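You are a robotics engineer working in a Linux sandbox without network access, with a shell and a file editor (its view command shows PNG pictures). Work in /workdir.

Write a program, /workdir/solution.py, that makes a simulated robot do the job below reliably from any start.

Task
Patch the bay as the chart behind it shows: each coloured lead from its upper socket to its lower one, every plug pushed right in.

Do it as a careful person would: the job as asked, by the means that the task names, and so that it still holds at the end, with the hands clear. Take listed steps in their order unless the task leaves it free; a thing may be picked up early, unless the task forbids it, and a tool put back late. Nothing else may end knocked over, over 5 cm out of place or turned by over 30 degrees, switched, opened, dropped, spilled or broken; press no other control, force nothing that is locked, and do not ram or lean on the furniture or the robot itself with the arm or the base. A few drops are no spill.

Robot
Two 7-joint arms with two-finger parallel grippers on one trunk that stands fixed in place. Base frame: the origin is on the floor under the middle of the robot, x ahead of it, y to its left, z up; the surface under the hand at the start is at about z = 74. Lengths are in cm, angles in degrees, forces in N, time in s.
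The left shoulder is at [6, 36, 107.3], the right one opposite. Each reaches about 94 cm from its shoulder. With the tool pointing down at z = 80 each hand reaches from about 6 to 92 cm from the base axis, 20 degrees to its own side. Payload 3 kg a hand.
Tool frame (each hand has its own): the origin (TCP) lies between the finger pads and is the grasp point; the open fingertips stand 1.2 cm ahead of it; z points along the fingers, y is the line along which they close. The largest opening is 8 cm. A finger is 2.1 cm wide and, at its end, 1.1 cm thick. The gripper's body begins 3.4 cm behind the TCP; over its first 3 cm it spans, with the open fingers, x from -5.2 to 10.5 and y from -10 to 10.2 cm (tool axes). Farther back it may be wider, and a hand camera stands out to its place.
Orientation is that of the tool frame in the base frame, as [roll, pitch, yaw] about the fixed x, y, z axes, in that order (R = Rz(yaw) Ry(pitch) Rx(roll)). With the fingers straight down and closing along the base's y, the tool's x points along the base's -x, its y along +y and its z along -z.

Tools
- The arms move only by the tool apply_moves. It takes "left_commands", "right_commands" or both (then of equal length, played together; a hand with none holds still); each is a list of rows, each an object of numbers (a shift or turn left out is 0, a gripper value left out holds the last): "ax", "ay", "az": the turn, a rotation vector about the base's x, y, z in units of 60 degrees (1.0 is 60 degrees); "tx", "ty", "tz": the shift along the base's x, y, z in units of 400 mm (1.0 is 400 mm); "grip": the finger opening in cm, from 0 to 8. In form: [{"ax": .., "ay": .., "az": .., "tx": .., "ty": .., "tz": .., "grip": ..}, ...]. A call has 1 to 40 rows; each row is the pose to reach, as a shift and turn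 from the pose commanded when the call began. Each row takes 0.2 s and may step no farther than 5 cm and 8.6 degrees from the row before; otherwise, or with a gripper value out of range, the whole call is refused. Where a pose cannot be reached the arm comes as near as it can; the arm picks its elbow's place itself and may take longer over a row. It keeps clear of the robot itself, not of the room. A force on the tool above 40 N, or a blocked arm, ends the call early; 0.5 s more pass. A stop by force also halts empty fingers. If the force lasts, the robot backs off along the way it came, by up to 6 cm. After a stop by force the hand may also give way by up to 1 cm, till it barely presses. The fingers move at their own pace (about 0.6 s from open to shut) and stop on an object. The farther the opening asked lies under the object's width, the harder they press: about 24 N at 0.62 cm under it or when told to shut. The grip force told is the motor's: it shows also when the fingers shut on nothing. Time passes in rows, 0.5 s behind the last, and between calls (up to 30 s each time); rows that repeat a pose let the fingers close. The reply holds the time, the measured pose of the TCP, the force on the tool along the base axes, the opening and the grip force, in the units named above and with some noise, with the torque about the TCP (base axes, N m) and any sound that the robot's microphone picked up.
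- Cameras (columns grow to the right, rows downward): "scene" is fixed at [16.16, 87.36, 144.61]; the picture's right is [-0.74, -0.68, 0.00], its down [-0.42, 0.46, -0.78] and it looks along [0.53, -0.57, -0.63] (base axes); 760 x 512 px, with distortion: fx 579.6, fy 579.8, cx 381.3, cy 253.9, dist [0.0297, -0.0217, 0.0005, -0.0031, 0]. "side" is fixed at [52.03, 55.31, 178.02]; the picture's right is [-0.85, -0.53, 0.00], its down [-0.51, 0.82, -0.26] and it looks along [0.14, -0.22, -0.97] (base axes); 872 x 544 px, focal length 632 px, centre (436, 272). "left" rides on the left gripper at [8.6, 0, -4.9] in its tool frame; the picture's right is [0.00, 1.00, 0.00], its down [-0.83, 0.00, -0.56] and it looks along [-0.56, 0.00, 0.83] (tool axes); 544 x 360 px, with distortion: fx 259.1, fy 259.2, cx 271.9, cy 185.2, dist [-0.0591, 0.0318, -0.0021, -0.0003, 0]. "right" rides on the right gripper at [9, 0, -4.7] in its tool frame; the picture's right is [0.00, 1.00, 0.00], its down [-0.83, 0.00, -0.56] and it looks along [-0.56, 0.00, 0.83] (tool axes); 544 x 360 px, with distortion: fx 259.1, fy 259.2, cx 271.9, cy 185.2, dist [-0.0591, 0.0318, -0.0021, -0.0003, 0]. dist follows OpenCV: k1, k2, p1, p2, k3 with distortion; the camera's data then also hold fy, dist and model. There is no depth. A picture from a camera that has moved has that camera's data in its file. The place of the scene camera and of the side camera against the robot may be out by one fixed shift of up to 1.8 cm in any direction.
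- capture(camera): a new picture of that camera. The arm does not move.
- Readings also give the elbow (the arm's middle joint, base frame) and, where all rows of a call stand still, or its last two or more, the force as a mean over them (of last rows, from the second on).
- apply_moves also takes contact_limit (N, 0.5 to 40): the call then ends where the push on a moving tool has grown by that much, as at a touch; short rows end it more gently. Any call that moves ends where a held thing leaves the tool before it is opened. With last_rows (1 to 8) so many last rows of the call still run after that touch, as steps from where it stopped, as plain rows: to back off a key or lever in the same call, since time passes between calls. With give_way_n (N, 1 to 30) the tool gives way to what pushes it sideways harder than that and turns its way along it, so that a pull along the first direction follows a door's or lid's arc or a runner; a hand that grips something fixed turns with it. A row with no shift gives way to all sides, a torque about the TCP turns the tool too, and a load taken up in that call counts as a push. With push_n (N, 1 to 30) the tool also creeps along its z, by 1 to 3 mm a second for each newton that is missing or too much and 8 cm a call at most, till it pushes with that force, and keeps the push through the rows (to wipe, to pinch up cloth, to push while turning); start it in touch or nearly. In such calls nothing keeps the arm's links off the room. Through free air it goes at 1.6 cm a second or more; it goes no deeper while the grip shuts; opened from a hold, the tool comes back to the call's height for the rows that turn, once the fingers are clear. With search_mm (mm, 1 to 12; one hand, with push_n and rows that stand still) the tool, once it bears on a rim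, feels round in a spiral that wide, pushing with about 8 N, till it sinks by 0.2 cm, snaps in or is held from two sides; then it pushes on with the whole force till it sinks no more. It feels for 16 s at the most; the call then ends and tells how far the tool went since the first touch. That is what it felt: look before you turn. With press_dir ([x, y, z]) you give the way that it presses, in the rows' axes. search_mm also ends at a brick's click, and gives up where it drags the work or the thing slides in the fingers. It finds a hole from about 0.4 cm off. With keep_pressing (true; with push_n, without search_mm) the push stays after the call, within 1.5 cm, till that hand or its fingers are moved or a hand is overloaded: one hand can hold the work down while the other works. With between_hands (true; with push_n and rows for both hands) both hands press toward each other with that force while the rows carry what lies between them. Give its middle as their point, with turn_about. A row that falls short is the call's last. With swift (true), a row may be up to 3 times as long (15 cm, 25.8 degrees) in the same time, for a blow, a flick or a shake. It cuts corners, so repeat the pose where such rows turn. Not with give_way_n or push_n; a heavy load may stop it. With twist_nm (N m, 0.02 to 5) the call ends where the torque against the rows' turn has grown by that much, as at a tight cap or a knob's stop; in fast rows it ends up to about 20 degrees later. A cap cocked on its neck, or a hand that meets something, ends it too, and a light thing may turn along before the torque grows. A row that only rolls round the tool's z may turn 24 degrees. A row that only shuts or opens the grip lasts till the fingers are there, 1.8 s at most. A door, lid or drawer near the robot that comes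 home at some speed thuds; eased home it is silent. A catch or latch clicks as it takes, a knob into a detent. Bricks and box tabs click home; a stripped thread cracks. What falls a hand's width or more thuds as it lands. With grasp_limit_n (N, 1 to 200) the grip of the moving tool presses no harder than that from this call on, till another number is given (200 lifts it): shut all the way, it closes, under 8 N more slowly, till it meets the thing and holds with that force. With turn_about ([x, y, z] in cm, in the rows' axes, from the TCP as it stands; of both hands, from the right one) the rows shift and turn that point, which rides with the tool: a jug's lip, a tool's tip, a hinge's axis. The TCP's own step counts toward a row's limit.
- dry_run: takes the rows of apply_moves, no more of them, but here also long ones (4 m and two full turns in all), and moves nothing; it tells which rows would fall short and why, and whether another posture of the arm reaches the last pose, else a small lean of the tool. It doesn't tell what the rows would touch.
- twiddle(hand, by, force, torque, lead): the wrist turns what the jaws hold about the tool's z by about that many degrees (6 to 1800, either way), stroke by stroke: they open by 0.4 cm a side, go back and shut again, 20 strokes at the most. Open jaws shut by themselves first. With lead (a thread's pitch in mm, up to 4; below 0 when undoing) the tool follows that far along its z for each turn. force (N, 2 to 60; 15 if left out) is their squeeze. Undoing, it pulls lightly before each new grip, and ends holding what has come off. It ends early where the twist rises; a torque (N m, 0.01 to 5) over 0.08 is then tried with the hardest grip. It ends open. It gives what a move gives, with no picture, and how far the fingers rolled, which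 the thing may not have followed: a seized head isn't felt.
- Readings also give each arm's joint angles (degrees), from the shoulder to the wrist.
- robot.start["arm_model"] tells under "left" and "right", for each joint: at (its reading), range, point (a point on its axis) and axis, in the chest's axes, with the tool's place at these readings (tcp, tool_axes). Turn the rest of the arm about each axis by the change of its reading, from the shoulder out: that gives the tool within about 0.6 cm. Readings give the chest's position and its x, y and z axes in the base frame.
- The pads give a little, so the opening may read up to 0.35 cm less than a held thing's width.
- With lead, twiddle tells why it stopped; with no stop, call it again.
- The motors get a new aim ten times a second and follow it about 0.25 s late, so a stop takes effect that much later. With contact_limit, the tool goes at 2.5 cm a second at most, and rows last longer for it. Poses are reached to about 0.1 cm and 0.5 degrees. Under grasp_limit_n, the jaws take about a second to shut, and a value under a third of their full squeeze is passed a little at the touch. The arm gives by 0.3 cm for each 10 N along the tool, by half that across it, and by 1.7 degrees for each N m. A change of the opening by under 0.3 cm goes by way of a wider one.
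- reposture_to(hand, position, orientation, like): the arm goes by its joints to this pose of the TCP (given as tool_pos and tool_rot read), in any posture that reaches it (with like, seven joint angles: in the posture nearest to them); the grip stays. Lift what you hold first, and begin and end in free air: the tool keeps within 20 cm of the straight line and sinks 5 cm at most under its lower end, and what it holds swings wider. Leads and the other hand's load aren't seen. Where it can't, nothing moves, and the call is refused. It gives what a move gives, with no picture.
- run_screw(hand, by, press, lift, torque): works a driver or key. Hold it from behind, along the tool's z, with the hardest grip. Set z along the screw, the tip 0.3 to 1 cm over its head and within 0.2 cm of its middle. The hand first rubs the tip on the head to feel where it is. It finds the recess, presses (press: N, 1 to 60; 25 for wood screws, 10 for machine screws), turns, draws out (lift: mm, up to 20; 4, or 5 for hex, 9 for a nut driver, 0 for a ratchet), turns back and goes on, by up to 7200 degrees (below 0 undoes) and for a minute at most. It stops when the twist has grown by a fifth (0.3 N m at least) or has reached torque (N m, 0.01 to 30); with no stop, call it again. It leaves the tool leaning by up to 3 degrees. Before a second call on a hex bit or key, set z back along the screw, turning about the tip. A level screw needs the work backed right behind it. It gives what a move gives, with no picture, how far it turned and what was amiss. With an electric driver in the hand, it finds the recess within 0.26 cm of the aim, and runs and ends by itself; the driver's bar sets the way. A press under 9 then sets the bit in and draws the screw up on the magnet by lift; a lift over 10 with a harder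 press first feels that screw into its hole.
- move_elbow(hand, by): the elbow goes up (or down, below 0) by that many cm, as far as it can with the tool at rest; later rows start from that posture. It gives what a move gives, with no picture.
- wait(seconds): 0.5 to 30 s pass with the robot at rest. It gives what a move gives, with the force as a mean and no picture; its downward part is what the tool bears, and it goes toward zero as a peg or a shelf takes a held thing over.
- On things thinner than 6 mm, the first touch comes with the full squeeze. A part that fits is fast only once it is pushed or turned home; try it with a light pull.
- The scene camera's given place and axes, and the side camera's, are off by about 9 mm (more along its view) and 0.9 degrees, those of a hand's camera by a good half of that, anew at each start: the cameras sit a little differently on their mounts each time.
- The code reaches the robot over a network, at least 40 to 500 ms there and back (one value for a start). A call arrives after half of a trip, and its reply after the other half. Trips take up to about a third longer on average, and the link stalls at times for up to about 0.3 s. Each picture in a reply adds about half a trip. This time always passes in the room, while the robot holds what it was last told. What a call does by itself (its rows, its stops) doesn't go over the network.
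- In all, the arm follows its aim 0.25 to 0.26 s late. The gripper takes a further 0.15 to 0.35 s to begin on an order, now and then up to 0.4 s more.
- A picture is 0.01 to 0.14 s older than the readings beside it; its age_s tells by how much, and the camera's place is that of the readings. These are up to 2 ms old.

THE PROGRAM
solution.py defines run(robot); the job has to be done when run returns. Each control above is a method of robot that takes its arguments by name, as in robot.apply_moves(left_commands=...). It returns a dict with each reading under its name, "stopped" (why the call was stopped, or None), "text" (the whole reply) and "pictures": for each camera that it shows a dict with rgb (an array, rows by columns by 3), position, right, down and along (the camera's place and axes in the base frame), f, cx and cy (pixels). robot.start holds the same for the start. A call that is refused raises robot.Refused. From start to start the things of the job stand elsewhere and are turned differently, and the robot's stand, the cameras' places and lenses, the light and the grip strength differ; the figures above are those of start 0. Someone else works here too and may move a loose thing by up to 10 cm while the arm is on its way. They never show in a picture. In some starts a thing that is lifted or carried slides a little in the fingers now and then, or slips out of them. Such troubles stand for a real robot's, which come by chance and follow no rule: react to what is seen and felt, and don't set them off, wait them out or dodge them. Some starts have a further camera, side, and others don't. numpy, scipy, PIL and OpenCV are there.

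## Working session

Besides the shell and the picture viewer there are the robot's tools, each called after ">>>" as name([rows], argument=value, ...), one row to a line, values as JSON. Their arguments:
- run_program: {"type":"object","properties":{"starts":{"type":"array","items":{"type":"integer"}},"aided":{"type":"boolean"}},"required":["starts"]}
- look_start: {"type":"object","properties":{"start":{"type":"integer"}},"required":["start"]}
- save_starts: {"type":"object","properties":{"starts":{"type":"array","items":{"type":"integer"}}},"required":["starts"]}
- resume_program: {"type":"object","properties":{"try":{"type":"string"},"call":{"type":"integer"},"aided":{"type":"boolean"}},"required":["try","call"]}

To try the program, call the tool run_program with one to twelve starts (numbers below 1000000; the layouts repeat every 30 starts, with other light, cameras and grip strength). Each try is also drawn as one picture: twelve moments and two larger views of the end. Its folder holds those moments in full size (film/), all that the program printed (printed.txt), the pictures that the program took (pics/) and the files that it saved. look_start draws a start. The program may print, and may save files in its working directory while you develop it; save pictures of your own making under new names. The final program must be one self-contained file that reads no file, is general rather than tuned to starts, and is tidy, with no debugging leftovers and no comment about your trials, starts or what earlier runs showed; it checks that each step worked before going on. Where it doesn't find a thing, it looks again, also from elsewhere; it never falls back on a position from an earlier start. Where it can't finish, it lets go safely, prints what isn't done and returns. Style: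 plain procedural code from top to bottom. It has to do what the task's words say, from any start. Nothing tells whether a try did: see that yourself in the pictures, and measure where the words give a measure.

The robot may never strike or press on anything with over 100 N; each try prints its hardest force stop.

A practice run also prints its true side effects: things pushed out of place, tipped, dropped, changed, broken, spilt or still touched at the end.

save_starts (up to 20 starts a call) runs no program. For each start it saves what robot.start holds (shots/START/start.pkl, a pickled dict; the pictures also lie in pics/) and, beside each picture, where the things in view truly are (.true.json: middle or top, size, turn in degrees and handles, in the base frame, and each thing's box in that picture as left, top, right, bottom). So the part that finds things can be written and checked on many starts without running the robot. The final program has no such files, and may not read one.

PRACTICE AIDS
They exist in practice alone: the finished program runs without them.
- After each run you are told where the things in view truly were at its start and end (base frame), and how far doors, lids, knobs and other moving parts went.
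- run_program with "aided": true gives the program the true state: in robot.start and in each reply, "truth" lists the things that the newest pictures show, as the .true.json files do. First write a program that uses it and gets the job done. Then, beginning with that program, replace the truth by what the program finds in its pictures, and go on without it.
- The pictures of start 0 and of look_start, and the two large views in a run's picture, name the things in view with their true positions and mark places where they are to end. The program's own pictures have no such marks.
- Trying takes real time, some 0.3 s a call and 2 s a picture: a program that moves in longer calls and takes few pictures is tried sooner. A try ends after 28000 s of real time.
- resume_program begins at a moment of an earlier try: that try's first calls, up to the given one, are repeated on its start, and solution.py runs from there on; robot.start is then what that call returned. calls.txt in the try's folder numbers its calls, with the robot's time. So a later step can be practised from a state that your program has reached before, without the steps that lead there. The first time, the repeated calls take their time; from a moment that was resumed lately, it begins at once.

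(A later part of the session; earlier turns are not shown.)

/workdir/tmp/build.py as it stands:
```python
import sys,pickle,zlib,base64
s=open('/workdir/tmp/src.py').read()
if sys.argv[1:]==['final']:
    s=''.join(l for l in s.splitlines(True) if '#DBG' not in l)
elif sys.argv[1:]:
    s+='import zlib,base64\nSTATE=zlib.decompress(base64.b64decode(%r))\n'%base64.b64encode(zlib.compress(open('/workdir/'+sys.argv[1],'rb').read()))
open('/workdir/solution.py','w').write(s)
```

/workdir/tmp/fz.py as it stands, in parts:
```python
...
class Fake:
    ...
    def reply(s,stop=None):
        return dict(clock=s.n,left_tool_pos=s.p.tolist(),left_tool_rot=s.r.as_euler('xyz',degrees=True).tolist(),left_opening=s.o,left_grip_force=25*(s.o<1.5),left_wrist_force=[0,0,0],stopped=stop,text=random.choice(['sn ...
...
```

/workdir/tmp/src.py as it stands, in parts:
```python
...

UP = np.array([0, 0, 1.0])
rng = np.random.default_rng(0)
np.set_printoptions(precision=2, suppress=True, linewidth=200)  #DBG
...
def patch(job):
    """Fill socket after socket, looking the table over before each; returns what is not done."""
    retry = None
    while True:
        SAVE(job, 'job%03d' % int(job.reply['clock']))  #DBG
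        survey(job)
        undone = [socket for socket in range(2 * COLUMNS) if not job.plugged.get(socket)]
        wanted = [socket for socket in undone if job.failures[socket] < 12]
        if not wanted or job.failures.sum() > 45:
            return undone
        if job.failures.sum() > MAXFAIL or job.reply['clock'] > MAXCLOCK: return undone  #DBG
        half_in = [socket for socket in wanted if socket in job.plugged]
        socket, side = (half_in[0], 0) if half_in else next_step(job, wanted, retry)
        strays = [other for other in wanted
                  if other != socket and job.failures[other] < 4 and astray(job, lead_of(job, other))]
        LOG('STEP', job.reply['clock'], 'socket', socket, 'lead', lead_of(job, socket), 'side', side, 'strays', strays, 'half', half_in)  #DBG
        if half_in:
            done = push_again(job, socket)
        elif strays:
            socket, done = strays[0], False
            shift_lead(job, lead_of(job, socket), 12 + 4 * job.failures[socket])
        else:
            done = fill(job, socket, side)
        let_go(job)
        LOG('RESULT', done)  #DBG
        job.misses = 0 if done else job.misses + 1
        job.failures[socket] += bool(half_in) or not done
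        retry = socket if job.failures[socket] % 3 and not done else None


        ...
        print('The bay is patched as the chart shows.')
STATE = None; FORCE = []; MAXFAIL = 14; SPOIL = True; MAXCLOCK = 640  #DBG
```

```bash
cd /workdir; for d in runs/032_*; do echo "== $d"; grep -E '^STEP|^RESULT|  weak|  home|^survey|   out' $d/log.txt | uniq | awk '/^STEP/{printf "\n%s", $0; next} /^survey/{sub(/\[[0-9, ]*\]$/,""); printf " | %s", $0; next} {printf " |%s", $0}' | sed 's/  */ /g; s/strays \[\] //; s/unseen \[\] //; s/emptied set()//' | cut -c1-210; echo; done
```

```text
== runs/032_start30000
 | survey 33.7  
STEP 33.7 socket 4 lead 7 side -1 half [] | weak 0.9141289074838683 |RESULT False | survey 121.8  | out 4 [-2.1 -2.1 2.8 0. 0. ] 0.71 0.39
STEP 121.8 socket 4 lead 7 side 0 half [4] | out 4 [-2.1 -2.1 2.8 0. 0. ] 0.71 0.39 | home 4 0.08 True True |RESULT True | survey 168.0  
STEP 168.0 socket 0 lead 1 side -1 half [] | weak 1.061386206588395 |RESULT False | survey 255.3  | out 0 [-2.09 14.7 2.65 0. 4. ] 0.69 0.34
STEP 255.3 socket 0 lead 1 side 0 half [0] | out 0 [-2.09 14.7 2.65 0. 4. ] 0.69 0.34 | home 0 0.06 True True |RESULT True | survey 304.3  
STEP 304.3 socket 2 lead 0 side 1 half [] | weak 1.0727624361586292 |RESULT False | survey 393.8  | out 2 [-2.09 6.3 2.65 0. 4. ] 0.78 0.42
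STEP 393.8 socket 2 lead 0 side 0 half [2] | out 2 [-2.09 6.3 2.65 0. 4. ] 0.78 0.42 | home 2 0.07 True True |RESULT True | survey 438.5  
STEP 438.5 socket 8 lead 0 side 0 half [] | weak 0.7013910915989303 |RESULT False | survey 502.5  | out 8 [-2. 14.7 7. 0. 0. ] 0.79 0.51
STEP 502.5 socket 8 lead 0 side 0 half [8] | out 8 [-2. 14.7 7. 0. 0. ] 0.79 0.51 | home 8 0.09 True True |RESULT True | survey 542.0  
STEP 542.0 socket 3 lead 2 side 1 half [] | weak 1.0434456711596747 |RESULT False | survey 627.3  | out 3 [-2.1 2.1 2.8 0. 0. ] 0.68 0.38
STEP 627.3 socket 3 lead 2 side 0 half [3] | out 3 [-2.1 2.1 2.8 0. 0. ] 0.68 0.38 | home 3 0.08 True True |RESULT True | survey 669.9  

== runs/032_start30063
 | survey 33.4  
STEP 33.4 socket 4 lead 7 side -1 half [] | weak 1.0563482170292344 |RESULT False | survey 118.7 emptied {4} | out 4 [-2.3 -2.1 2.8 0. 0. ] 0.79 0.39
STEP 118.7 socket 4 lead 7 side 0 half [4] | out 4 [-2.3 -2.1 2.8 0. 0. ] 0.79 0.39 | home 4 0.95 False False | home 4 -0.06 True True |RESULT True | survey 166.2  
STEP 166.2 socket 0 lead 1 side -1 half [] | weak 1.0008266252010491 |RESULT False | survey 250.2 emptied {0} | out 0 [-2.3 14.7 2.8 0. 0. ] 0.77 0.38
STEP 250.2 socket 0 lead 1 side 0 half [0] | out 0 [-2.3 14.7 2.8 0. 0. ] 0.77 0.38 | home 0 0.93 False False | home 0 -0.06 True True |RESULT True | survey 297.5  
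STEP 297.5 socket 2 lead 0 side 1 half [] | weak 0.968584757529074 |RESULT False | survey 380.1 emptied {2} | out 2 [-2.3 6.3 2.8 0. 0. ] 0.85 0.45
STEP 380.1 socket 2 lead 0 side 0 half [2] | out 2 [-2.3 6.3 2.8 0. 0. ] 0.85 0.45 | home 2 0.92 False False | home 2 -0.05 True True |RESULT True | survey 425.0  
STEP 425.0 socket 8 lead 0 side 0 half [] | weak 1.0208292902083347 |RESULT False | survey 488.8 emptied {8} | out 8 [-2.4 14.7 7. 0. 0. ] 0.86 0.46
STEP 488.8 socket 8 lead 0 side 0 half [8] | out 8 [-2.4 14.7 7. 0. 0. ] 0.86 0.46 | home 8 -0.05 True True |RESULT True | survey 528.9  
STEP 528.9 socket 3 lead 2 side 1 half [] | weak 0.987483815333646 |RESULT False | survey 608.1 emptied {3} | out 3 [-2.2 2.1 2.8 0. 0. ] 0.76 0.4
STEP 608.1 socket 3 lead 2 side 0 half [3] | out 3 [-2.2 2.1 2.8 0. 0. ] 0.76 0.4 | home 3 -0.07 True True |RESULT True | survey 650.9  

== runs/032_start30095
 | survey 36.7  
STEP 36.7 socket 4 lead 7 side -1 half [] | weak 1.0559915716864268 |RESULT False | survey 129.8  | out 4 [-2.09 -2.1 2.65 0. 4. ] 0.78 0.4
STEP 129.8 socket 4 lead 7 side 0 half [4] | out 4 [-2.09 -2.1 2.65 0. 4. ] 0.78 0.4 | home 4 0.03 True True |RESULT True | survey 179.3  
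STEP 179.3 socket 0 lead 1 side -1 half [] | weak 1.134545025500171 |RESULT False | survey 272.3  | out 0 [-2.19 14.7 2.65 0. 4. ] 0.72 0.34
STEP 272.3 socket 0 lead 1 side 0 half [0] | out 0 [-2.19 14.7 2.65 0. 4. ] 0.72 0.34 | home 0 0.07 True True |RESULT True | survey 320.1  
STEP 320.1 socket 2 lead 0 side 1 half [] | weak 1.0302252100696947 |RESULT False | survey 410.3 emptied {2} | out 2 [-2.2 6.3 2.8 0. 0. ] 0.78 0.43
STEP 410.3 socket 2 lead 0 side 0 half [2] | out 2 [-2.2 6.3 2.8 0. 0. ] 0.78 0.43 | home 2 0.07 True True |RESULT True | survey 457.0  
STEP 457.0 socket 8 lead 0 side 0 half [] | weak 0.9245146311667192 |RESULT False | survey 522.4 emptied {8} | out 8 [-2.1 14.7 7. 0. 0. ] 0.81 0.45
STEP 522.4 socket 8 lead 0 side 0 half [8] | out 8 [-2.1 14.7 7. 0. 0. ] 0.81 0.45 | home 8 0.1 True True |RESULT True | survey 566.3  
STEP 566.3 socket 3 lead 2 side 1 half [] | weak 0.7981109574798158 |RESULT False | survey 650.2  | out 3 [-1.9 2.1 2.8 0. 0. ] 0.69 0.43

== runs/032_start30127
 | survey 37.6  
STEP 37.6 socket 2 lead 0 side 1 half [] | weak 1.101918133166766 |RESULT False | survey 126.8  | out 2 [-2.3 6.3 2.8 0. 0. ] 0.82 0.43
STEP 126.8 socket 2 lead 0 side 0 half [2] | out 2 [-2.3 6.3 2.8 0. 0. ] 0.82 0.43 | home 2 0.05 True True |RESULT True | survey 173.0  
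STEP 173.0 socket 1 lead 3 side -1 half [] | weak 1.1473671552767009 |RESULT False | survey 263.7  | out 1 [-2.4 10.5 2.8 0. 0. ] 0.79 0.45
STEP 263.7 socket 1 lead 3 side 0 half [1] | out 1 [-2.4 10.5 2.8 0. 0. ] 0.79 0.45 | home 1 1.06 False False | home 1 0.06 True True |RESULT True | survey 317.3  
STEP 317.3 socket 3 lead 2 side -1 half [] |RESULT False | survey 400.3  
STEP 400.3 socket 3 lead 2 side -1 half [] | weak 0.8666355522020126 |RESULT False | survey 506.9  | out 3 [-2. 2.1 2.8 0. 0. ] 0.71 0.43
STEP 506.9 socket 3 lead 2 side 0 half [3] | out 3 [-2. 2.1 2.8 0. 0. ] 0.71 0.43 | home 3 0.11 True True |RESULT True | survey 553.0  
STEP 553.0 socket 10 lead 2 side 0 half [] | weak 0.6219185258429603 |RESULT False | survey 626.5  | out 10 [-1.8 6.3 7. 0. 0. ] 0.77 0.63
STEP 626.5 socket 10 lead 2 side 0 half [10] | out 10 [-1.8 6.3 7. 0. 0. ] 0.77 0.63 | home 10 0.07 True True |RESULT True | survey 668.5  

== runs/032_start30192
 | survey 30.7  
STEP 30.7 socket 4 lead 7 side -1 half [] | home 4 -0.05 True True |RESULT True | survey 116.2  
STEP 116.2 socket 0 lead 1 side -1 half [] | home 0 0.83 False False | home 0 -0.12 True True |RESULT True | survey 207.1  
STEP 207.1 socket 2 lead 0 side 1 half [] | home 2 -0.09 True True |RESULT True | survey 289.9  
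STEP 289.9 socket 8 lead 0 side 0 half [] | home 8 -0.1 True True |RESULT True | survey 354.4  
STEP 354.4 socket 3 lead 2 side 1 half [] | home 3 -0.08 True True |RESULT True | survey 437.1  
STEP 437.1 socket 1 lead 3 side 1 half [] | home 1 -0.1 True True |RESULT True | survey 520.9  
STEP 520.9 socket 11 lead 3 side 0 half [] | home 11 -0.06 True True |RESULT True | survey 590.1  
STEP 590.1 socket 10 lead 2 side 0 half [] | home 10 -0.07 True True |RESULT True | survey 653.7  

== runs/032_start30224
 | survey 34.6  
STEP 34.6 socket 4 lead 7 side -1 half [] | weak 1.0368525897785679 |RESULT False | survey 124.2  | out 4 [-2.3 -2.1 2.8 0. 0. ] 0.77 0.38
STEP 124.2 socket 4 lead 7 side 0 half [4] | out 4 [-2.3 -2.1 2.8 0. 0. ] 0.77 0.38 | home 4 -0.03 True True |RESULT True | survey 171.5  
STEP 171.5 socket 0 lead 1 side -1 half [] |RESULT False | survey 254.6  
STEP 254.6 socket 0 lead 1 side -1 half [] | weak 1.0105516621451471 |RESULT False | survey 348.0  | out 0 [-2.2 14.7 2.8 0. 0. ] 0.69 0.36
STEP 348.0 socket 0 lead 1 side 0 half [0] | out 0 [-2.2 14.7 2.8 0. 0. ] 0.69 0.36 | home 0 0.01 True True |RESULT True | survey 394.6  
STEP 394.6 socket 2 lead 0 side 1 half [] | weak 1.1486171596266104 |RESULT False | survey 487.9 emptied {2} | out 2 [-2.3 6.3 2.8 0. 0. ] 0.82 0.41
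STEP 487.9 socket 2 lead 0 side 0 half [2] | out 2 [-2.3 6.3 2.8 0. 0. ] 0.82 0.41 | home 2 -0.03 True True |RESULT True | survey 531.1  
STEP 531.1 socket 8 lead 0 side 0 half [] | weak 1.0405233516969243 |RESULT False | survey 595.6 emptied {8} | out 8 [-2.4 14.7 7. 0. 0. ] 0.81 0.37
STEP 595.6 socket 8 lead 0 side 0 half [8] | out 8 [-2.4 14.7 7. 0. 0. ] 0.81 0.37 | home 8 -0.03 True True |RESULT True | survey 634.5  
STEP 634.5 socket 3 lead 2 side 1 half [] | weak 1.0028198060472562 |RESULT False | survey 716.8 emptied {3} | out 3 [-2.2 2.1 2.8 0. 0. ] 0.71 0.37

== runs/032_start30288
 | survey 38.5  
STEP 38.5 socket 4 lead 7 side -1 half [] | weak 1.0570443515430918 |RESULT False | survey 132.3  | out 4 [-2.2 -2.1 2.8 0. 0. ] 0.77 0.39
STEP 132.3 socket 4 lead 7 side 0 half [4] | out 4 [-2.2 -2.1 2.8 0. 0. ] 0.77 0.39 | home 4 0.11 True True |RESULT True | survey 181.0  
STEP 181.0 socket 0 lead 1 side -1 half [] |RESULT False | survey 269.7  
STEP 269.7 socket 0 lead 1 side -1 half [] | weak 1.0332077112350957 |RESULT False | survey 370.0 emptied {0} | out 0 [-2.1 14.7 2.8 0. 0. ] 0.74 0.39
STEP 370.0 socket 0 lead 1 side 0 half [0] | out 0 [-2.1 14.7 2.8 0. 0. ] 0.74 0.39 | home 0 0.08 True True |RESULT True | survey 416.4  
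STEP 416.4 socket 2 lead 0 side 1 half [] |RESULT False | survey 505.1  
STEP 505.1 socket 2 lead 0 side 1 half [] | weak 0.7901055154726144 |RESULT False | survey 600.7 emptied {2} | out 2 [-1.9 6.3 2.8 0. 0. ] 0.79 0.52
STEP 600.7 socket 2 lead 0 side 0 half [2] | out 2 [-1.9 6.3 2.8 0. 0. ] 0.79 0.52 | home 2 0.07 True True |RESULT True | survey 646.1  

== runs/032_start30351
 | survey 34.0  
STEP 34.0 socket 4 lead 7 side -1 half [] | weak 1.1941461550163117 |RESULT False | survey 120.4  | out 4 [-2.2 -2.1 2.8 0. 0. ] 0.72 0.35
STEP 120.4 socket 4 lead 7 side 0 half [4] | out 4 [-2.2 -2.1 2.8 0. 0. ] 0.72 0.35 | home 4 1.03 False False | home 4 0.05 True True |RESULT True | survey 168.2  
STEP 168.2 socket 0 lead 1 side -1 half [] |RESULT False | survey 241.0  
STEP 241.0 socket 0 lead 1 side -1 half [] |RESULT False | survey 326.9  
STEP 326.9 socket 0 lead 1 side -1 half [] | weak 1.1093054209341613 |RESULT False | survey 410.8  | out 4 [-2.1 -2.1 2.8 0. 0. ] 0.51 0.51 | out 0 [-2.09 14.7 2.65 0. 4. ] 0.67 0.32
STEP 410.8 socket 0 lead 1 side 0 half [0] | out 0 [-2.09 14.7 2.65 0. 4. ] 0.67 0.32 | home 0 1.04 False False | home 0 0.08 True True |RESULT True | survey 456.2  
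STEP 456.2 socket 2 lead 0 side 1 half [] | weak 1.1566734609383253 |RESULT False | survey 537.7 emptied {2} | out 2 [-2.2 6.3 2.8 0. 0. ] 0.76 0.42
STEP 537.7 socket 2 lead 0 side 0 half [2] | out 2 [-2.2 6.3 2.8 0. 0. ] 0.76 0.42 | home 2 0.09 True True |RESULT True | survey 581.1  
STEP 581.1 socket 8 lead 0 side 0 half [] | weak 0.7992758693447346 |RESULT False | survey 646.7 emptied {8} | out 8 [-2. 14.7 7. 0. 0. ] 0.81 0.51
```

```bash
cd /workdir; for d in runs/02[678]_* runs/03[01]_*; do echo $(tail -1 $d/calls.txt | cut -d' ' -f2) $d; done | sort -n | tail -6
python3 - <<'E'
s=open('tmp/src.py').read()
def rep(a,b):
    global s
    assert s.count(a)==1,(a,s.count(a))
    s=s.replace(a,b)
rep("if not wanted or job.failures.sum() > 45:","if not wanted or job.failures.sum() > 45 or job.reply['clock'] > TIME_LIMIT:")
rep("""UP = np.array([0, 0, 1.0])
""","""TIME_LIMIT = 2400  # s; no further attempt is begun after that
UP = np.array([0, 0, 1.0])
""")
rep("SPOIL = True; MAXCLOCK = 640","SPOIL = False; MAXCLOCK = 2600")
open('tmp/src.py','w').write(s)
E
python3 tmp/build.py final; cp solution.py keep/final_v9.py; cp tmp/src.py tmp/src_v9.py; diff keep/final_v8.py solution.py; python3 -c "import solution; print('ok')"; grep -c 'DBG\|LOG(\|SPOIL\|pickle' solution.py; awk 'length>120' solution.py | wc -l
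```

```text
1672.6 runs/026_start321
1777.7 runs/026_start377
1846.7 runs/031_start30351
1883.2 runs/030_start662868
2065.9 runs/028_start7002
2610.1 runs/031_start30192
27a28
> SLACK = 1.45  # a plug that stands out farther only hangs in its socket's mouth
38a40
> TIME_LIMIT = 2400  # s; no further attempt is begun after that
585c587,590
<     """Look over the whole table: where the leads lie, and whether the plugs are still in."""
---
>     """Look over the whole table: where the leads lie, and whether the plugs are still in.
> 
>     A socket also shows behind a plug that stands out, so it counts as empty only where no such plug is seen.
>     """
600c605
<                    if socket not in empty or (out[socket] > 1 and job.misses < 3)}
---
>                    if socket not in empty or 0.25 < out[socket] < (PIN if job.misses < 3 else SLACK)}
1152c1157
<     if plug[0] < -BARREL / 2 - 1.45:
---
>     if plug[0] < -BARREL / 2 - SLACK:
1216c1221
<         if not wanted or job.failures.sum() > 45:
---
>         if not wanted or job.failures.sum() > 45 or job.reply['clock'] > TIME_LIMIT:
ok
0
0
```

>>> run_program(starts=[60001,60034,60066,60098,60130,60161,60192,60225,60263,60296,60328,60359])

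```text
start 60001: the program ran to its end; ended at 1369 s after 556 calls; force stops 0; side effects: none; picture: runs/033_start60001/film.png
truly, at the start (base frame, cm): red patch lead middle [67.1, 56.8, 74.3]; red plug middle [76.5, 59.0, 74.7], turned -90.0 degrees; red plug middle [76.5, 54.7, 74.7], turned -90.0 degrees; orange patch lead middle [72.8, 6.4, 74.3]; orange plug middle [81.6, 10.5, 74.7], turned -78.0 degrees; orange plug middle [82.5, 6.3, 74.7], turned -78.0 degrees; yellow patch lead middle [67.1, 39.7, 74.3]; yellow plug middle [76.5, 41.8, 74.7], turned -90.0 degrees; yellow plug middle [76.5, 37.5, 74.7], turned -90.0 degrees; green patch lead middle [67.1, 22.4, 74.3]; green plug middle [76.5, 24.6, 74.7], turned -90.0 degrees; green plug middle [76.5, 20.3, 74.7], turned -90.0 degrees; blue patch lead middle [73.0, 68.3, 74.3]; blue plug middle [82.1, 65.1, 74.7], turned -122.0 degrees; blue plug middle [79.8, 61.5, 74.7], turned -122.0 degrees; purple patch lead middle [65.1, -0.2, 74.3]
truly, at the end (base frame, cm): red patch lead middle [74.0, 46.2, 76.7]; red plug middle [82.8, 50.0, 81.0], turned -90.0 degrees; red plug middle [82.8, 41.6, 76.8], turned -90.0 degrees; orange patch lead middle [73.7, 47.5, 77.1]; orange plug middle [82.8, 50.0, 76.8], turned -90.0 degrees; orange plug middle [82.8, 45.8, 81.0], turned -90.0 degrees; yellow patch lead middle [73.9, 40.2, 76.8]; yellow plug middle [82.8, 41.6, 81.0], turned -90.0 degrees; yellow plug middle [82.8, 37.4, 76.8], turned -90.0 degrees; green patch lead middle [74.4, 41.0, 77.5]; green plug middle [82.8, 37.4, 81.0], turned -90.0 degrees; green plug middle [82.8, 45.8, 76.8], turned -90.0 degrees; blue patch lead middle [74.0, 29.7, 77.1]; blue plug middle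 [82.8, 33.2, 81.0], turned -90.0 degrees; blue plug middle [82.8, 29.0, 76.8], turned -90.0 degrees; purple patch lead middle [74.1, 26.9, 77.4]
The bay is patched as the chart shows.

start 60034: the program ran to its end; ended at 1200 s after 555 calls; force stops 0; side effects: none; picture: runs/033_start60034/film.png
truly, at the start (base frame, cm): red patch lead middle [66.6, 55.4, 74.3]; red plug middle [75.6, 59.0, 74.7], turned -81.0 degrees; red plug middle [76.3, 54.8, 74.7], turned -81.0 degrees; orange patch lead middle [67.0, 13.9, 74.3]; orange plug middle [76.5, 16.0, 74.7], turned -90.0 degrees; orange plug middle [76.5, 11.7, 74.7], turned -90.0 degrees; yellow patch lead middle [67.1, 39.7, 74.3]; yellow plug middle [76.5, 41.8, 74.7], turned -90.0 degrees; yellow plug middle [76.5, 37.5, 74.7], turned -90.0 degrees; green patch lead middle [67.1, 22.4, 74.3]; green plug middle [76.5, 24.6, 74.7], turned -90.0 degrees; green plug middle [76.5, 20.3, 74.7], turned -90.0 degrees; blue patch lead middle [70.0, 67.7, 74.3]; blue plug middle [79.6, 68.5, 74.7], turned -98.0 degrees; blue plug middle [79.0, 64.2, 74.7], turned -98.0 degrees; purple patch lead middle [74.6, 7.8, 74.3]
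truly, at the end (base frame, cm): red patch lead middle [73.9, 46.2, 76.9]; red plug middle [82.8, 50.0, 81.0], turned -90.0 degrees; red plug middle [82.8, 41.6, 76.8], turned -90.0 degrees; orange patch lead middle [73.8, 47.4, 77.0]; orange plug middle [82.8, 50.0, 76.8], turned -90.0 degrees; orange plug middle [82.8, 45.8, 81.0], turned -90.0 degrees; yellow patch lead middle [73.9, 40.2, 76.8]; yellow plug middle [82.8, 41.6, 81.0], turned -90.0 degrees; yellow plug middle [82.8, 37.4, 76.8], turned -90.0 degrees; green patch lead middle [74.6, 40.8, 77.3]; green plug middle [82.8, 37.4, 81.0], turned -90.0 degrees; green plug middle [82.8, 45.8, 76.8], turned -90.0 degrees; blue patch lead middle [73.6, 31.4, 77.5]; blue plug middle [82.8, 33.2, 81.0], turned -90.0 degrees; blue plug middle [82.8, 29.0, 76.8], turned -90.0 degrees; purple patch lead middle [73.9, 27.1, 77.8]
The bay is patched as the chart shows.

start 60066: the program ran to its end; ended at 1360 s after 579 calls; force stops 0; side effects: none; picture: runs/033_start60066/film.png
truly, at the start (base frame, cm): red patch lead middle [67.1, 56.8, 74.3]; red plug middle [76.5, 59.0, 74.7], turned -90.0 degrees; red plug middle [76.5, 54.7, 74.7], turned -90.0 degrees; orange patch lead middle [67.0, 13.9, 74.3]; orange plug middle [76.5, 16.0, 74.7], turned -90.0 degrees; orange plug middle [76.5, 11.7, 74.7], turned -90.0 degrees; yellow patch lead middle [67.1, 39.7, 74.3]; yellow plug middle [76.5, 41.8, 74.7], turned -90.0 degrees; yellow plug middle [76.5, 37.5, 74.7], turned -90.0 degrees; green patch lead middle [67.1, 22.4, 74.3]; green plug middle [76.5, 24.6, 74.7], turned -90.0 degrees; green plug middle [76.5, 20.3, 74.7], turned -90.0 degrees; blue patch lead middle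 [75.3, 67.9, 74.3]; blue plug middle [84.9, 69.5, 74.7], turned -93.0 degrees; blue plug middle [84.6, 65.2, 74.7], turned -93.0 degrees; purple patch lead middle [72.0, 4.2, 74.3]
truly, at the end (base frame, cm): red patch lead middle [74.0, 46.2, 76.7]; red plug middle [82.8, 50.0, 81.0], turned -90.0 degrees; red plug middle [82.8, 41.6, 76.8], turned -90.0 degrees; orange patch lead middle [73.8, 47.4, 77.0]; orange plug middle [82.8, 50.0, 76.8], turned -90.0 degrees; orange plug middle [82.8, 45.8, 81.0], turned -90.0 degrees; yellow patch lead middle [73.9, 40.3, 76.9]; yellow plug middle [82.8, 41.6, 81.0], turned -90.0 degrees; yellow plug middle [82.8, 37.4, 76.8], turned -90.0 degrees; green patch lead middle [74.4, 41.2, 77.5]; green plug middle [82.8, 37.4, 81.0], turned -90.0 degrees; green plug middle [82.8, 45.8, 76.8], turned -90.0 degrees; blue patch lead middle [74.3, 29.3, 77.2]; blue plug middle [82.8, 33.2, 81.0], turned -90.0 degrees; blue plug middle [82.8, 29.0, 76.8], turned -90.0 degrees; purple patch lead middle [74.0, 26.4, 77.7]
The bay is patched as the chart shows.

start 60098: the program ran to its end; ended at 1244 s after 548 calls; force stops 0; side effects: none; picture: runs/033_start60098/film.png
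truly, at the start (base frame, cm): red patch lead middle [66.5, 57.9, 74.3]; red plug middle [76.1, 59.0, 74.7], turned -96.0 degrees; red plug middle [75.6, 54.7, 74.7], turned -96.0 degrees; orange patch lead middle [74.2, 6.5, 74.3]; orange plug middle [82.8, 10.1, 74.7], turned -73.0 degrees; orange plug middle [84.0, 6.0, 74.7], turned -73.0 degrees; yellow patch lead middle [67.0, 39.7, 74.3]; yellow plug middle [76.5, 41.8, 74.7], turned -90.0 degrees; yellow plug middle [76.5, 37.5, 74.7], turned -90.0 degrees; green patch lead middle [67.3, 20.5, 74.3]; green plug middle [76.9, 21.7, 74.7], turned -96.0 degrees; green plug middle [76.5, 17.5, 74.7], turned -96.0 degrees; blue patch lead middle [64.8, 68.5, 74.3]; blue plug middle [74.2, 70.8, 74.7], turned -89.0 degrees; blue plug middle [74.3, 66.5, 74.7], turned -89.0 degrees; purple patch lead middle [67.1, 2.3, 74.3]
truly, at the end (base frame, cm): red patch lead middle [74.0, 46.3, 76.8]; red plug middle [82.8, 50.1, 81.0], turned -90.0 degrees; red plug middle [82.8, 41.7, 76.8], turned -90.0 degrees; orange patch lead middle [73.8, 48.4, 77.0]; orange plug middle [82.8, 50.1, 76.8], turned -90.0 degrees; orange plug middle [82.8, 45.9, 81.0], turned -90.0 degrees; yellow patch lead middle [73.9, 40.3, 76.9]; yellow plug middle [82.8, 41.7, 81.0], turned -90.0 degrees; yellow plug middle [82.8, 37.5, 76.8], turned -90.0 degrees; green patch lead middle [74.5, 41.1, 77.4]; green plug middle [82.8, 37.5, 81.0], turned -90.0 degrees; green plug middle [82.8, 45.8, 76.8], turned -90.0 degrees; blue patch lead middle [74.0, 29.4, 77.9]; blue plug middle [82.8, 33.3, 81.0], turned -90.0 degrees; blue plug middle [82.8, 29.1, 76.8], turned -90.0 degrees; purple patch lead middle [74.1, 27.1, 77.2]
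The bay is patched as the chart shows.

start 60130: the program ran to its end; ended at 1318 s after 541 calls; force stops 0; side effects: none; picture: runs/033_start60130/film.png
truly, at the start (base frame, cm): red patch lead middle [67.0, 56.9, 74.3]; red plug middle [76.5, 59.0, 74.7], turned -90.0 degrees; red plug middle [76.5, 54.7, 74.7], turned -90.0 degrees; orange patch lead middle [69.1, 16.0, 74.3]; orange plug middle [78.6, 14.1, 74.7], turned -114.0 degrees; orange plug middle [76.8, 10.2, 74.7], turned -114.0 degrees; yellow patch lead middle [67.0, 39.7, 74.3]; yellow plug middle [76.5, 41.8, 74.7], turned -90.0 degrees; yellow plug middle [76.5, 37.5, 74.7], turned -90.0 degrees; green patch lead middle [67.0, 22.4, 74.3]; green plug middle [76.5, 24.6, 74.7], turned -90.0 degrees; green plug middle [76.5, 20.3, 74.7], turned -90.0 degrees; blue patch lead middle [72.5, 67.9, 74.3]; blue plug middle [81.7, 64.9, 74.7], turned -121.0 degrees; blue plug middle [79.4, 61.2, 74.7], turned -121.0 degrees; purple patch lead middle [65.0, 3.7, 74.3]
truly, at the end (base frame, cm): red patch lead middle [74.0, 46.2, 76.7]; red plug middle [82.8, 50.1, 81.0], turned -90.0 degrees; red plug middle [82.8, 41.7, 76.8], turned -90.0 degrees; orange patch lead middle [73.8, 47.5, 77.0]; orange plug middle [82.8, 50.1, 76.8], turned -90.0 degrees; orange plug middle [82.8, 45.9, 81.0], turned -90.0 degrees; yellow patch lead middle [73.9, 40.3, 76.8]; yellow plug middle [82.8, 41.7, 81.0], turned -90.0 degrees; yellow plug middle [82.8, 37.4, 76.8], turned -90.0 degrees; green patch lead middle [74.6, 40.9, 77.2]; green plug middle [82.8, 37.5, 81.0], turned -90.0 degrees; green plug middle [82.8, 45.8, 76.8], turned -90.0 degrees; blue patch lead middle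 [74.1, 29.2, 77.6]; blue plug middle [82.8, 33.3, 81.0], turned -90.0 degrees; blue plug middle [82.8, 29.1, 76.8], turned -90.0 degrees; purple patch lead middle [74.0, 27.1, 77.3]
The bay is patched as the chart shows.

start 60161: the program ran to its end; ended at 1379 s after 549 calls; force stops 0; side effects: none; picture: runs/033_start60161/film.png
truly, at the start (base frame, cm): red patch lead middle [68.7, 56.5, 74.3]; red plug middle [78.0, 59.4, 74.7], turned -86.0 degrees; red plug middle [78.3, 55.1, 74.7], turned -86.0 degrees; orange patch lead middle [68.9, 14.1, 74.3]; orange plug middle [78.6, 14.9, 74.7], turned -98.0 degrees; orange plug middle [78.0, 10.7, 74.7], turned -98.0 degrees; yellow patch lead middle [67.1, 39.7, 74.3]; yellow plug middle [76.5, 41.8, 74.7], turned -90.0 degrees; yellow plug middle [76.5, 37.5, 74.7], turned -90.0 degrees; green patch lead middle [66.2, 23.5, 74.3]; green plug middle [75.7, 25.2, 74.7], turned -93.0 degrees; green plug middle [75.5, 20.9, 74.7], turned -93.0 degrees; blue patch lead middle [74.2, 66.0, 74.3]; blue plug middle [82.5, 71.0, 74.7], turned -72.0 degrees; blue plug middle [83.8, 66.9, 74.7], turned -72.0 degrees; purple patch lead middle [68.0, 2.3, 74.3]
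truly, at the end (base frame, cm): red patch lead middle [74.0, 46.2, 76.7]; red plug middle [82.8, 50.0, 81.0], turned -90.0 degrees; red plug middle [82.8, 41.6, 76.8], turned -90.0 degrees; orange patch lead middle [73.8, 47.4, 77.0]; orange plug middle [82.8, 50.0, 76.8], turned -90.0 degrees; orange plug middle [82.8, 45.8, 81.0], turned -90.0 degrees; yellow patch lead middle [73.9, 40.2, 76.9]; yellow plug middle [82.8, 41.6, 81.0], turned -90.0 degrees; yellow plug middle [82.8, 37.4, 76.8], turned -90.0 degrees; green patch lead middle [74.6, 40.8, 77.2]; green plug middle [82.8, 37.4, 81.0], turned -90.0 degrees; green plug middle [82.8, 45.8, 76.8], turned -90.0 degrees; blue patch lead middle [74.2, 29.0, 77.7]; blue plug middle [82.8, 33.2, 81.0], turned -90.0 degrees; blue plug middle [82.8, 29.0, 76.8], turned -90.0 degrees; purple patch lead middle [74.0, 27.2, 77.3]
The bay is patched as the chart shows.

start 60192: the program ran to its end; ended at 1397 s after 567 calls; force stops 0; side effects: none; picture: runs/033_start60192/film.png
truly, at the start (base frame, cm): red patch lead middle [67.0, 56.9, 74.5]; red plug middle [76.4, 59.0, 74.7], turned -90.0 degrees; red plug middle [76.5, 54.7, 74.7], turned -90.0 degrees; orange patch lead middle [69.6, 11.5, 74.5]; orange plug middle [78.9, 14.4, 74.7], turned -84.0 degrees; orange plug middle [79.2, 9.8, 74.7], turned -89.0 degrees; yellow patch lead middle [67.0, 39.7, 74.3]; yellow plug middle [76.5, 41.8, 74.7], turned -90.0 degrees; yellow plug middle [76.5, 37.5, 74.7], turned -90.0 degrees; green patch lead middle [65.9, 22.6, 74.3]; green plug middle [75.2, 25.3, 74.7], turned -87.0 degrees; green plug middle [75.4, 21.0, 74.7], turned -87.0 degrees; blue patch lead middle [67.7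, 62.9, 74.5]; blue plug middle [74.0, 70.5, 74.7], turned -51.0 degrees; blue plug middle [76.3, 66.9, 74.7], turned -53.0 degrees; purple patch lead middle [75.7, 7.0, 74.3]
truly, at the end (base frame, cm): red patch lead middle [74.0, 46.4, 76.7]; red plug middle [82.8, 50.1, 81.0], turned -90.0 degrees; red plug middle [82.8, 41.7, 76.8], turned -90.0 degrees; orange patch lead middle [73.9, 47.2, 76.9]; orange plug middle [82.8, 50.1, 76.8], turned -90.0 degrees; orange plug middle [82.8, 45.8, 81.0], turned -90.0 degrees; yellow patch lead middle [73.7, 40.1, 77.1]; yellow plug middle [82.8, 41.7, 81.0], turned -90.0 degrees; yellow plug middle [82.8, 37.5, 76.8], turned -90.0 degrees; green patch lead middle [74.6, 40.9, 77.1]; green plug middle [82.8, 37.5, 81.0], turned -90.0 degrees; green plug middle [82.8, 45.8, 76.8], turned -90.0 degrees; blue patch lead middle [74.2, 29.2, 77.3]; blue plug middle [82.8, 33.3, 81.0], turned -90.0 degrees; blue plug middle [82.8, 29.0, 76.8], turned -90.0 degrees; purple patch lead middle [73.8, 26.3, 77.2]
The bay is patched as the chart shows.

start 60225: the program ran to its end; ended at 1355 s after 578 calls; force stops 0; side effects: none; picture: runs/033_start60225/film.png
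truly, at the start (base frame, cm): red patch lead middle [67.0, 56.9, 74.3]; red plug middle [76.5, 59.0, 74.7], turned -90.0 degrees; red plug middle [76.5, 54.7, 74.7], turned -90.0 degrees; orange patch lead middle [67.9, 12.3, 74.3]; orange plug middle [76.6, 16.4, 74.7], turned -78.0 degrees; orange plug middle [77.5, 12.2, 74.7], turned -78.0 degrees; yellow patch lead middle [67.0, 39.7, 74.3]; yellow plug middle [76.5, 41.8, 74.7], turned -90.0 degrees; yellow plug middle [76.5, 37.5, 74.7], turned -90.0 degrees; green patch lead middle [67.0, 22.4, 74.3]; green plug middle [76.5, 24.6, 74.7], turned -90.0 degrees; green plug middle [76.5, 20.3, 74.7], turned -90.0 degrees; blue patch lead middle [72.4, 73.5, 74.3]; blue plug middle [81.8, 71.3, 74.7], turned -116.0 degrees; blue plug middle [79.9, 67.5, 74.7], turned -116.0 degrees; purple patch lead middle [62.7, 10.8, 74.5]
truly, at the end (base frame, cm): red patch lead middle [74.0, 46.4, 76.7]; red plug middle [82.8, 50.1, 81.0], turned -90.0 degrees; red plug middle [82.8, 41.7, 76.8], turned -90.0 degrees; orange patch lead middle [73.7, 47.4, 77.1]; orange plug middle [82.8, 50.1, 76.8], turned -90.0 degrees; orange plug middle [82.8, 45.9, 81.0], turned -90.0 degrees; yellow patch lead middle [73.9, 40.3, 76.9]; yellow plug middle [82.8, 41.7, 81.0], turned -90.0 degrees; yellow plug middle [82.8, 37.5, 76.8], turned -90.0 degrees; green patch lead middle [74.6, 40.9, 77.2]; green plug middle [82.8, 37.5, 81.0], turned -90.0 degrees; green plug middle [82.8, 45.8, 76.8], turned -90.0 degrees; blue patch lead middle [74.2, 29.4, 77.1]; blue plug middle [82.8, 33.3, 81.0], turned -90.0 degrees; blue plug middle [82.8, 29.1, 76.8], turned -90.0 degrees; purple patch lead middle [74.2, 26.6, 77.5]
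The bay is patched as the chart shows.

start 60263: the program ran to its end; ended at 1167 s after 531 calls; force stops 0; side effects: none; picture: runs/033_start60263/film.png
truly, at the start (base frame, cm): red patch lead middle [67.1, 56.8, 74.3]; red plug middle [76.5, 59.0, 74.7], turned -90.0 degrees; red plug middle [76.5, 54.7, 74.7], turned -90.0 degrees; orange patch lead middle [67.0, 13.9, 74.3]; orange plug middle [76.5, 16.0, 74.7], turned -90.0 degrees; orange plug middle [76.5, 11.7, 74.7], turned -90.0 degrees; yellow patch lead middle [67.1, 39.7, 74.3]; yellow plug middle [76.5, 41.8, 74.7], turned -90.0 degrees; yellow plug middle [76.5, 37.5, 74.7], turned -90.0 degrees; green patch lead middle [67.1, 22.4, 74.3]; green plug middle [76.5, 24.6, 74.7], turned -90.0 degrees; green plug middle [76.5, 20.3, 74.7], turned -90.0 degrees; blue patch lead middle [70.3, 69.6, 74.3]; blue plug middle [79.1, 65.7, 74.7], turned -127.0 degrees; blue plug middle [76.5, 62.2, 74.7], turned -127.0 degrees; purple patch lead middle [66.7, -0.3, 74.3]
truly, at the end (base frame, cm): red patch lead middle [73.9, 46.2, 76.9]; red plug middle [82.8, 50.0, 81.0], turned -90.0 degrees; red plug middle [82.8, 41.6, 76.8], turned -90.0 degrees; orange patch lead middle [73.8, 47.4, 77.0]; orange plug middle [82.8, 50.0, 76.8], turned -90.0 degrees; orange plug middle [82.8, 45.8, 81.0], turned -90.0 degrees; yellow patch lead middle [73.9, 40.2, 76.9]; yellow plug middle [82.8, 41.6, 81.0], turned -90.0 degrees; yellow plug middle [82.8, 37.4, 76.8], turned -90.0 degrees; green patch lead middle [74.4, 41.2, 77.6]; green plug middle [82.8, 37.4, 81.0], turned -90.0 degrees; green plug middle [82.8, 45.8, 76.8], turned -90.0 degrees; blue patch lead middle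 [74.1, 29.3, 77.4]; blue plug middle [82.8, 33.2, 81.0], turned -90.0 degrees; blue plug middle [82.8, 29.0, 76.8], turned -90.0 degrees; purple patch lead middle [74.3, 26.5, 77.7]
The bay is patched as the chart shows.

start 60296: the program ran to its end; ended at 1243 s after 550 calls; force stops 0; side effects: none; picture: runs/033_start60296/film.png
truly, at the start (base frame, cm): red patch lead middle [67.0, 56.9, 74.3]; red plug middle [76.5, 59.0, 74.7], turned -90.0 degrees; red plug middle [76.5, 54.7, 74.7], turned -90.0 degrees; orange patch lead middle [67.0, 13.9, 74.3]; orange plug middle [76.5, 16.0, 74.7], turned -90.0 degrees; orange plug middle [76.5, 11.7, 74.7], turned -90.0 degrees; yellow patch lead middle [67.0, 39.7, 74.3]; yellow plug middle [76.5, 41.8, 74.7], turned -90.0 degrees; yellow plug middle [76.5, 37.5, 74.7], turned -90.0 degrees; green patch lead middle [67.0, 22.4, 74.3]; green plug middle [76.5, 24.6, 74.7], turned -90.0 degrees; green plug middle [76.5, 20.3, 74.7], turned -90.0 degrees; blue patch lead middle [60.7, 71.7, 74.3]; blue plug middle [70.0, 69.1, 74.7], turned -119.0 degrees; blue plug middle [67.9, 65.3, 74.7], turned -119.0 degrees; purple patch lead middle [62.1, 0.8, 74.3]
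truly, at the end (base frame, cm): red patch lead middle [74.1, 46.3, 76.6]; red plug middle [82.8, 50.1, 81.0], turned -90.0 degrees; red plug middle [82.8, 41.7, 76.8], turned -90.0 degrees; orange patch lead middle [73.8, 47.4, 77.0]; orange plug middle [82.8, 50.1, 76.8], turned -90.0 degrees; orange plug middle [82.8, 45.8, 81.0], turned -90.0 degrees; yellow patch lead middle [73.9, 40.2, 76.8]; yellow plug middle [82.8, 41.7, 81.0], turned -90.0 degrees; yellow plug middle [82.8, 37.5, 76.8], turned -90.0 degrees; green patch lead middle [74.4, 41.0, 77.4]; green plug middle [82.8, 37.5, 81.0], turned -90.0 degrees; green plug middle [82.8, 45.8, 76.8], turned -90.0 degrees; blue patch lead middle [74.0, 29.6, 77.2]; blue plug middle [82.8, 33.3, 81.0], turned -90.0 degrees; blue plug middle [82.8, 29.0, 76.8], turned -90.0 degrees; purple patch lead middle [74.1, 26.8, 77.4]
The bay is patched as the chart shows.

start 60328: the program ran to its end; ended at 1326 s after 532 calls; force stops 0; side effects: none; picture: runs/033_start60328/film.png
truly, at the start (base frame, cm): red patch lead middle [67.0, 56.9, 74.3]; red plug middle [76.5, 59.0, 74.7], turned -90.0 degrees; red plug middle [76.5, 54.7, 74.7], turned -90.0 degrees; orange patch lead middle [67.0, 13.9, 74.3]; orange plug middle [76.5, 16.0, 74.7], turned -90.0 degrees; orange plug middle [76.5, 11.7, 74.7], turned -90.0 degrees; yellow patch lead middle [67.0, 39.7, 74.3]; yellow plug middle [76.5, 41.8, 74.7], turned -90.0 degrees; yellow plug middle [76.5, 37.5, 74.7], turned -90.0 degrees; green patch lead middle [67.0, 22.4, 74.3]; green plug middle [76.5, 24.6, 74.7], turned -90.0 degrees; green plug middle [76.5, 20.3, 74.7], turned -90.0 degrees; blue patch lead middle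 [66.2, 72.9, 74.3]; blue plug middle [75.8, 71.5, 74.7], turned -111.0 degrees; blue plug middle [74.3, 67.5, 74.7], turned -111.0 degrees; purple patch lead middle [61.1, 3.6, 74.3]
truly, at the end (base frame, cm): red patch lead middle [74.0, 46.3, 76.7]; red plug middle [82.8, 50.1, 81.0], turned -90.0 degrees; red plug middle [82.8, 41.7, 76.8], turned -90.0 degrees; orange patch lead middle [73.8, 47.4, 77.0]; orange plug middle [82.8, 50.1, 76.8], turned -90.0 degrees; orange plug middle [82.8, 45.9, 81.0], turned -90.0 degrees; yellow patch lead middle [73.9, 40.3, 76.8]; yellow plug middle [82.8, 41.7, 81.0], turned -90.0 degrees; yellow plug middle [82.8, 37.5, 76.8], turned -90.0 degrees; green patch lead middle [74.3, 41.4, 77.5]; green plug middle [82.8, 37.5, 81.0], turned -90.0 degrees; green plug middle [82.8, 45.8, 76.8], turned -90.0 degrees; blue patch lead middle [74.1, 29.4, 77.4]; blue plug middle [82.8, 33.3, 81.0], turned -90.0 degrees; blue plug middle [82.8, 29.1, 76.8], turned -90.0 degrees; purple patch lead middle [74.2, 26.6, 77.6]
The bay is patched as the chart shows.

start 60359: the program ran to its end; ended at 1346 s after 545 calls; force stops 0; side effects: none; picture: runs/033_start60359/film.png
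truly, at the start (base frame, cm): red patch lead middle [67.0, 56.9, 74.3]; red plug middle [76.5, 59.0, 74.7], turned -90.0 degrees; red plug middle [76.5, 54.7, 74.7], turned -90.0 degrees; orange patch lead middle [67.0, 13.9, 74.3]; orange plug middle [76.5, 16.0, 74.7], turned -90.0 degrees; orange plug middle [76.5, 11.7, 74.7], turned -90.0 degrees; yellow patch lead middle [67.0, 39.7, 74.3]; yellow plug middle [76.5, 41.8, 74.7], turned -90.0 degrees; yellow plug middle [76.5, 37.5, 74.7], turned -90.0 degrees; green patch lead middle [67.0, 22.4, 74.3]; green plug middle [76.5, 24.6, 74.7], turned -90.0 degrees; green plug middle [76.5, 20.3, 74.7], turned -90.0 degrees; blue patch lead middle [69.8, 65.4, 74.3]; blue plug middle [78.4, 69.8, 74.7], turned -76.0 degrees; blue plug middle [79.5, 65.6, 74.7], turned -76.0 degrees; purple patch lead middle [71.2, 4.6, 74.3]
truly, at the end (base frame, cm): red patch lead middle [74.0, 46.3, 76.7]; red plug middle [82.8, 50.1, 81.0], turned -90.0 degrees; red plug middle [82.8, 41.7, 76.8], turned -90.0 degrees; orange patch lead middle [73.8, 47.5, 77.0]; orange plug middle [82.8, 50.1, 76.8], turned -90.0 degrees; orange plug middle [82.8, 45.9, 81.0], turned -90.0 degrees; yellow patch lead middle [73.9, 40.2, 76.9]; yellow plug middle [82.8, 41.7, 81.0], turned -90.0 degrees; yellow plug middle [82.8, 37.5, 76.8], turned -90.0 degrees; green patch lead middle [74.5, 41.2, 77.4]; green plug middle [82.8, 37.5, 81.0], turned -90.0 degrees; green plug middle [82.8, 45.8, 76.8], turned -90.0 degrees; blue patch lead middle [74.1, 29.5, 77.3]; blue plug middle [82.8, 33.3, 81.0], turned -90.0 degrees; blue plug middle [82.8, 29.1, 76.8], turned -90.0 degrees; purple patch lead middle [74.2, 26.8, 77.5]
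The bay is patched as the chart shows.
```

```bash
cd /workdir; cmp solution.py runs/033_start60001/solution.py && cmp solution.py keep/final_v9.py && echo "final in place"; cat tmp/ends.py; python3 tmp/ends.py 033; ls runs/033_start60001/film
```

```text
final in place
# ends.py PREFIX : the last survey's middle picture of each run, cropped on the bay
import sys,glob,os,cv2,numpy as np,json
ims=[]
for d in sorted(glob.glob(f'/workdir/runs/{sys.argv[1]}*')):
    fs=sorted(glob.glob(d+'/pics/*_left.png'),key=lambda f:int(os.path.basename(f).split('_')[0]))
    im=cv2.imread(fs[-3])[135:285,140:405];im=cv2.resize(im,None,fx=2,fy=2,interpolation=cv2.INTER_CUBIC)
    cv2.putText(im,d.split('/')[-1],(3,14),0,0.5,(0,255,255),1);ims.append(im)
while len(ims)%3: ims.append(ims[0]*0)
cv2.imwrite('/workdir/tmp/v.png',np.vstack([np.hstack(ims[i:i+3]) for i in range(0,len(ims),3)]))
00_0s.png
01_36s.png
02_96s.png
03_122s.png
04_200s.png
05_306s.png
06_444s.png
07_631s.png
08_882s.png
09_1033s.png
10_1207s.png
11_1369s.png
```

View /workdir/tmp/v.png

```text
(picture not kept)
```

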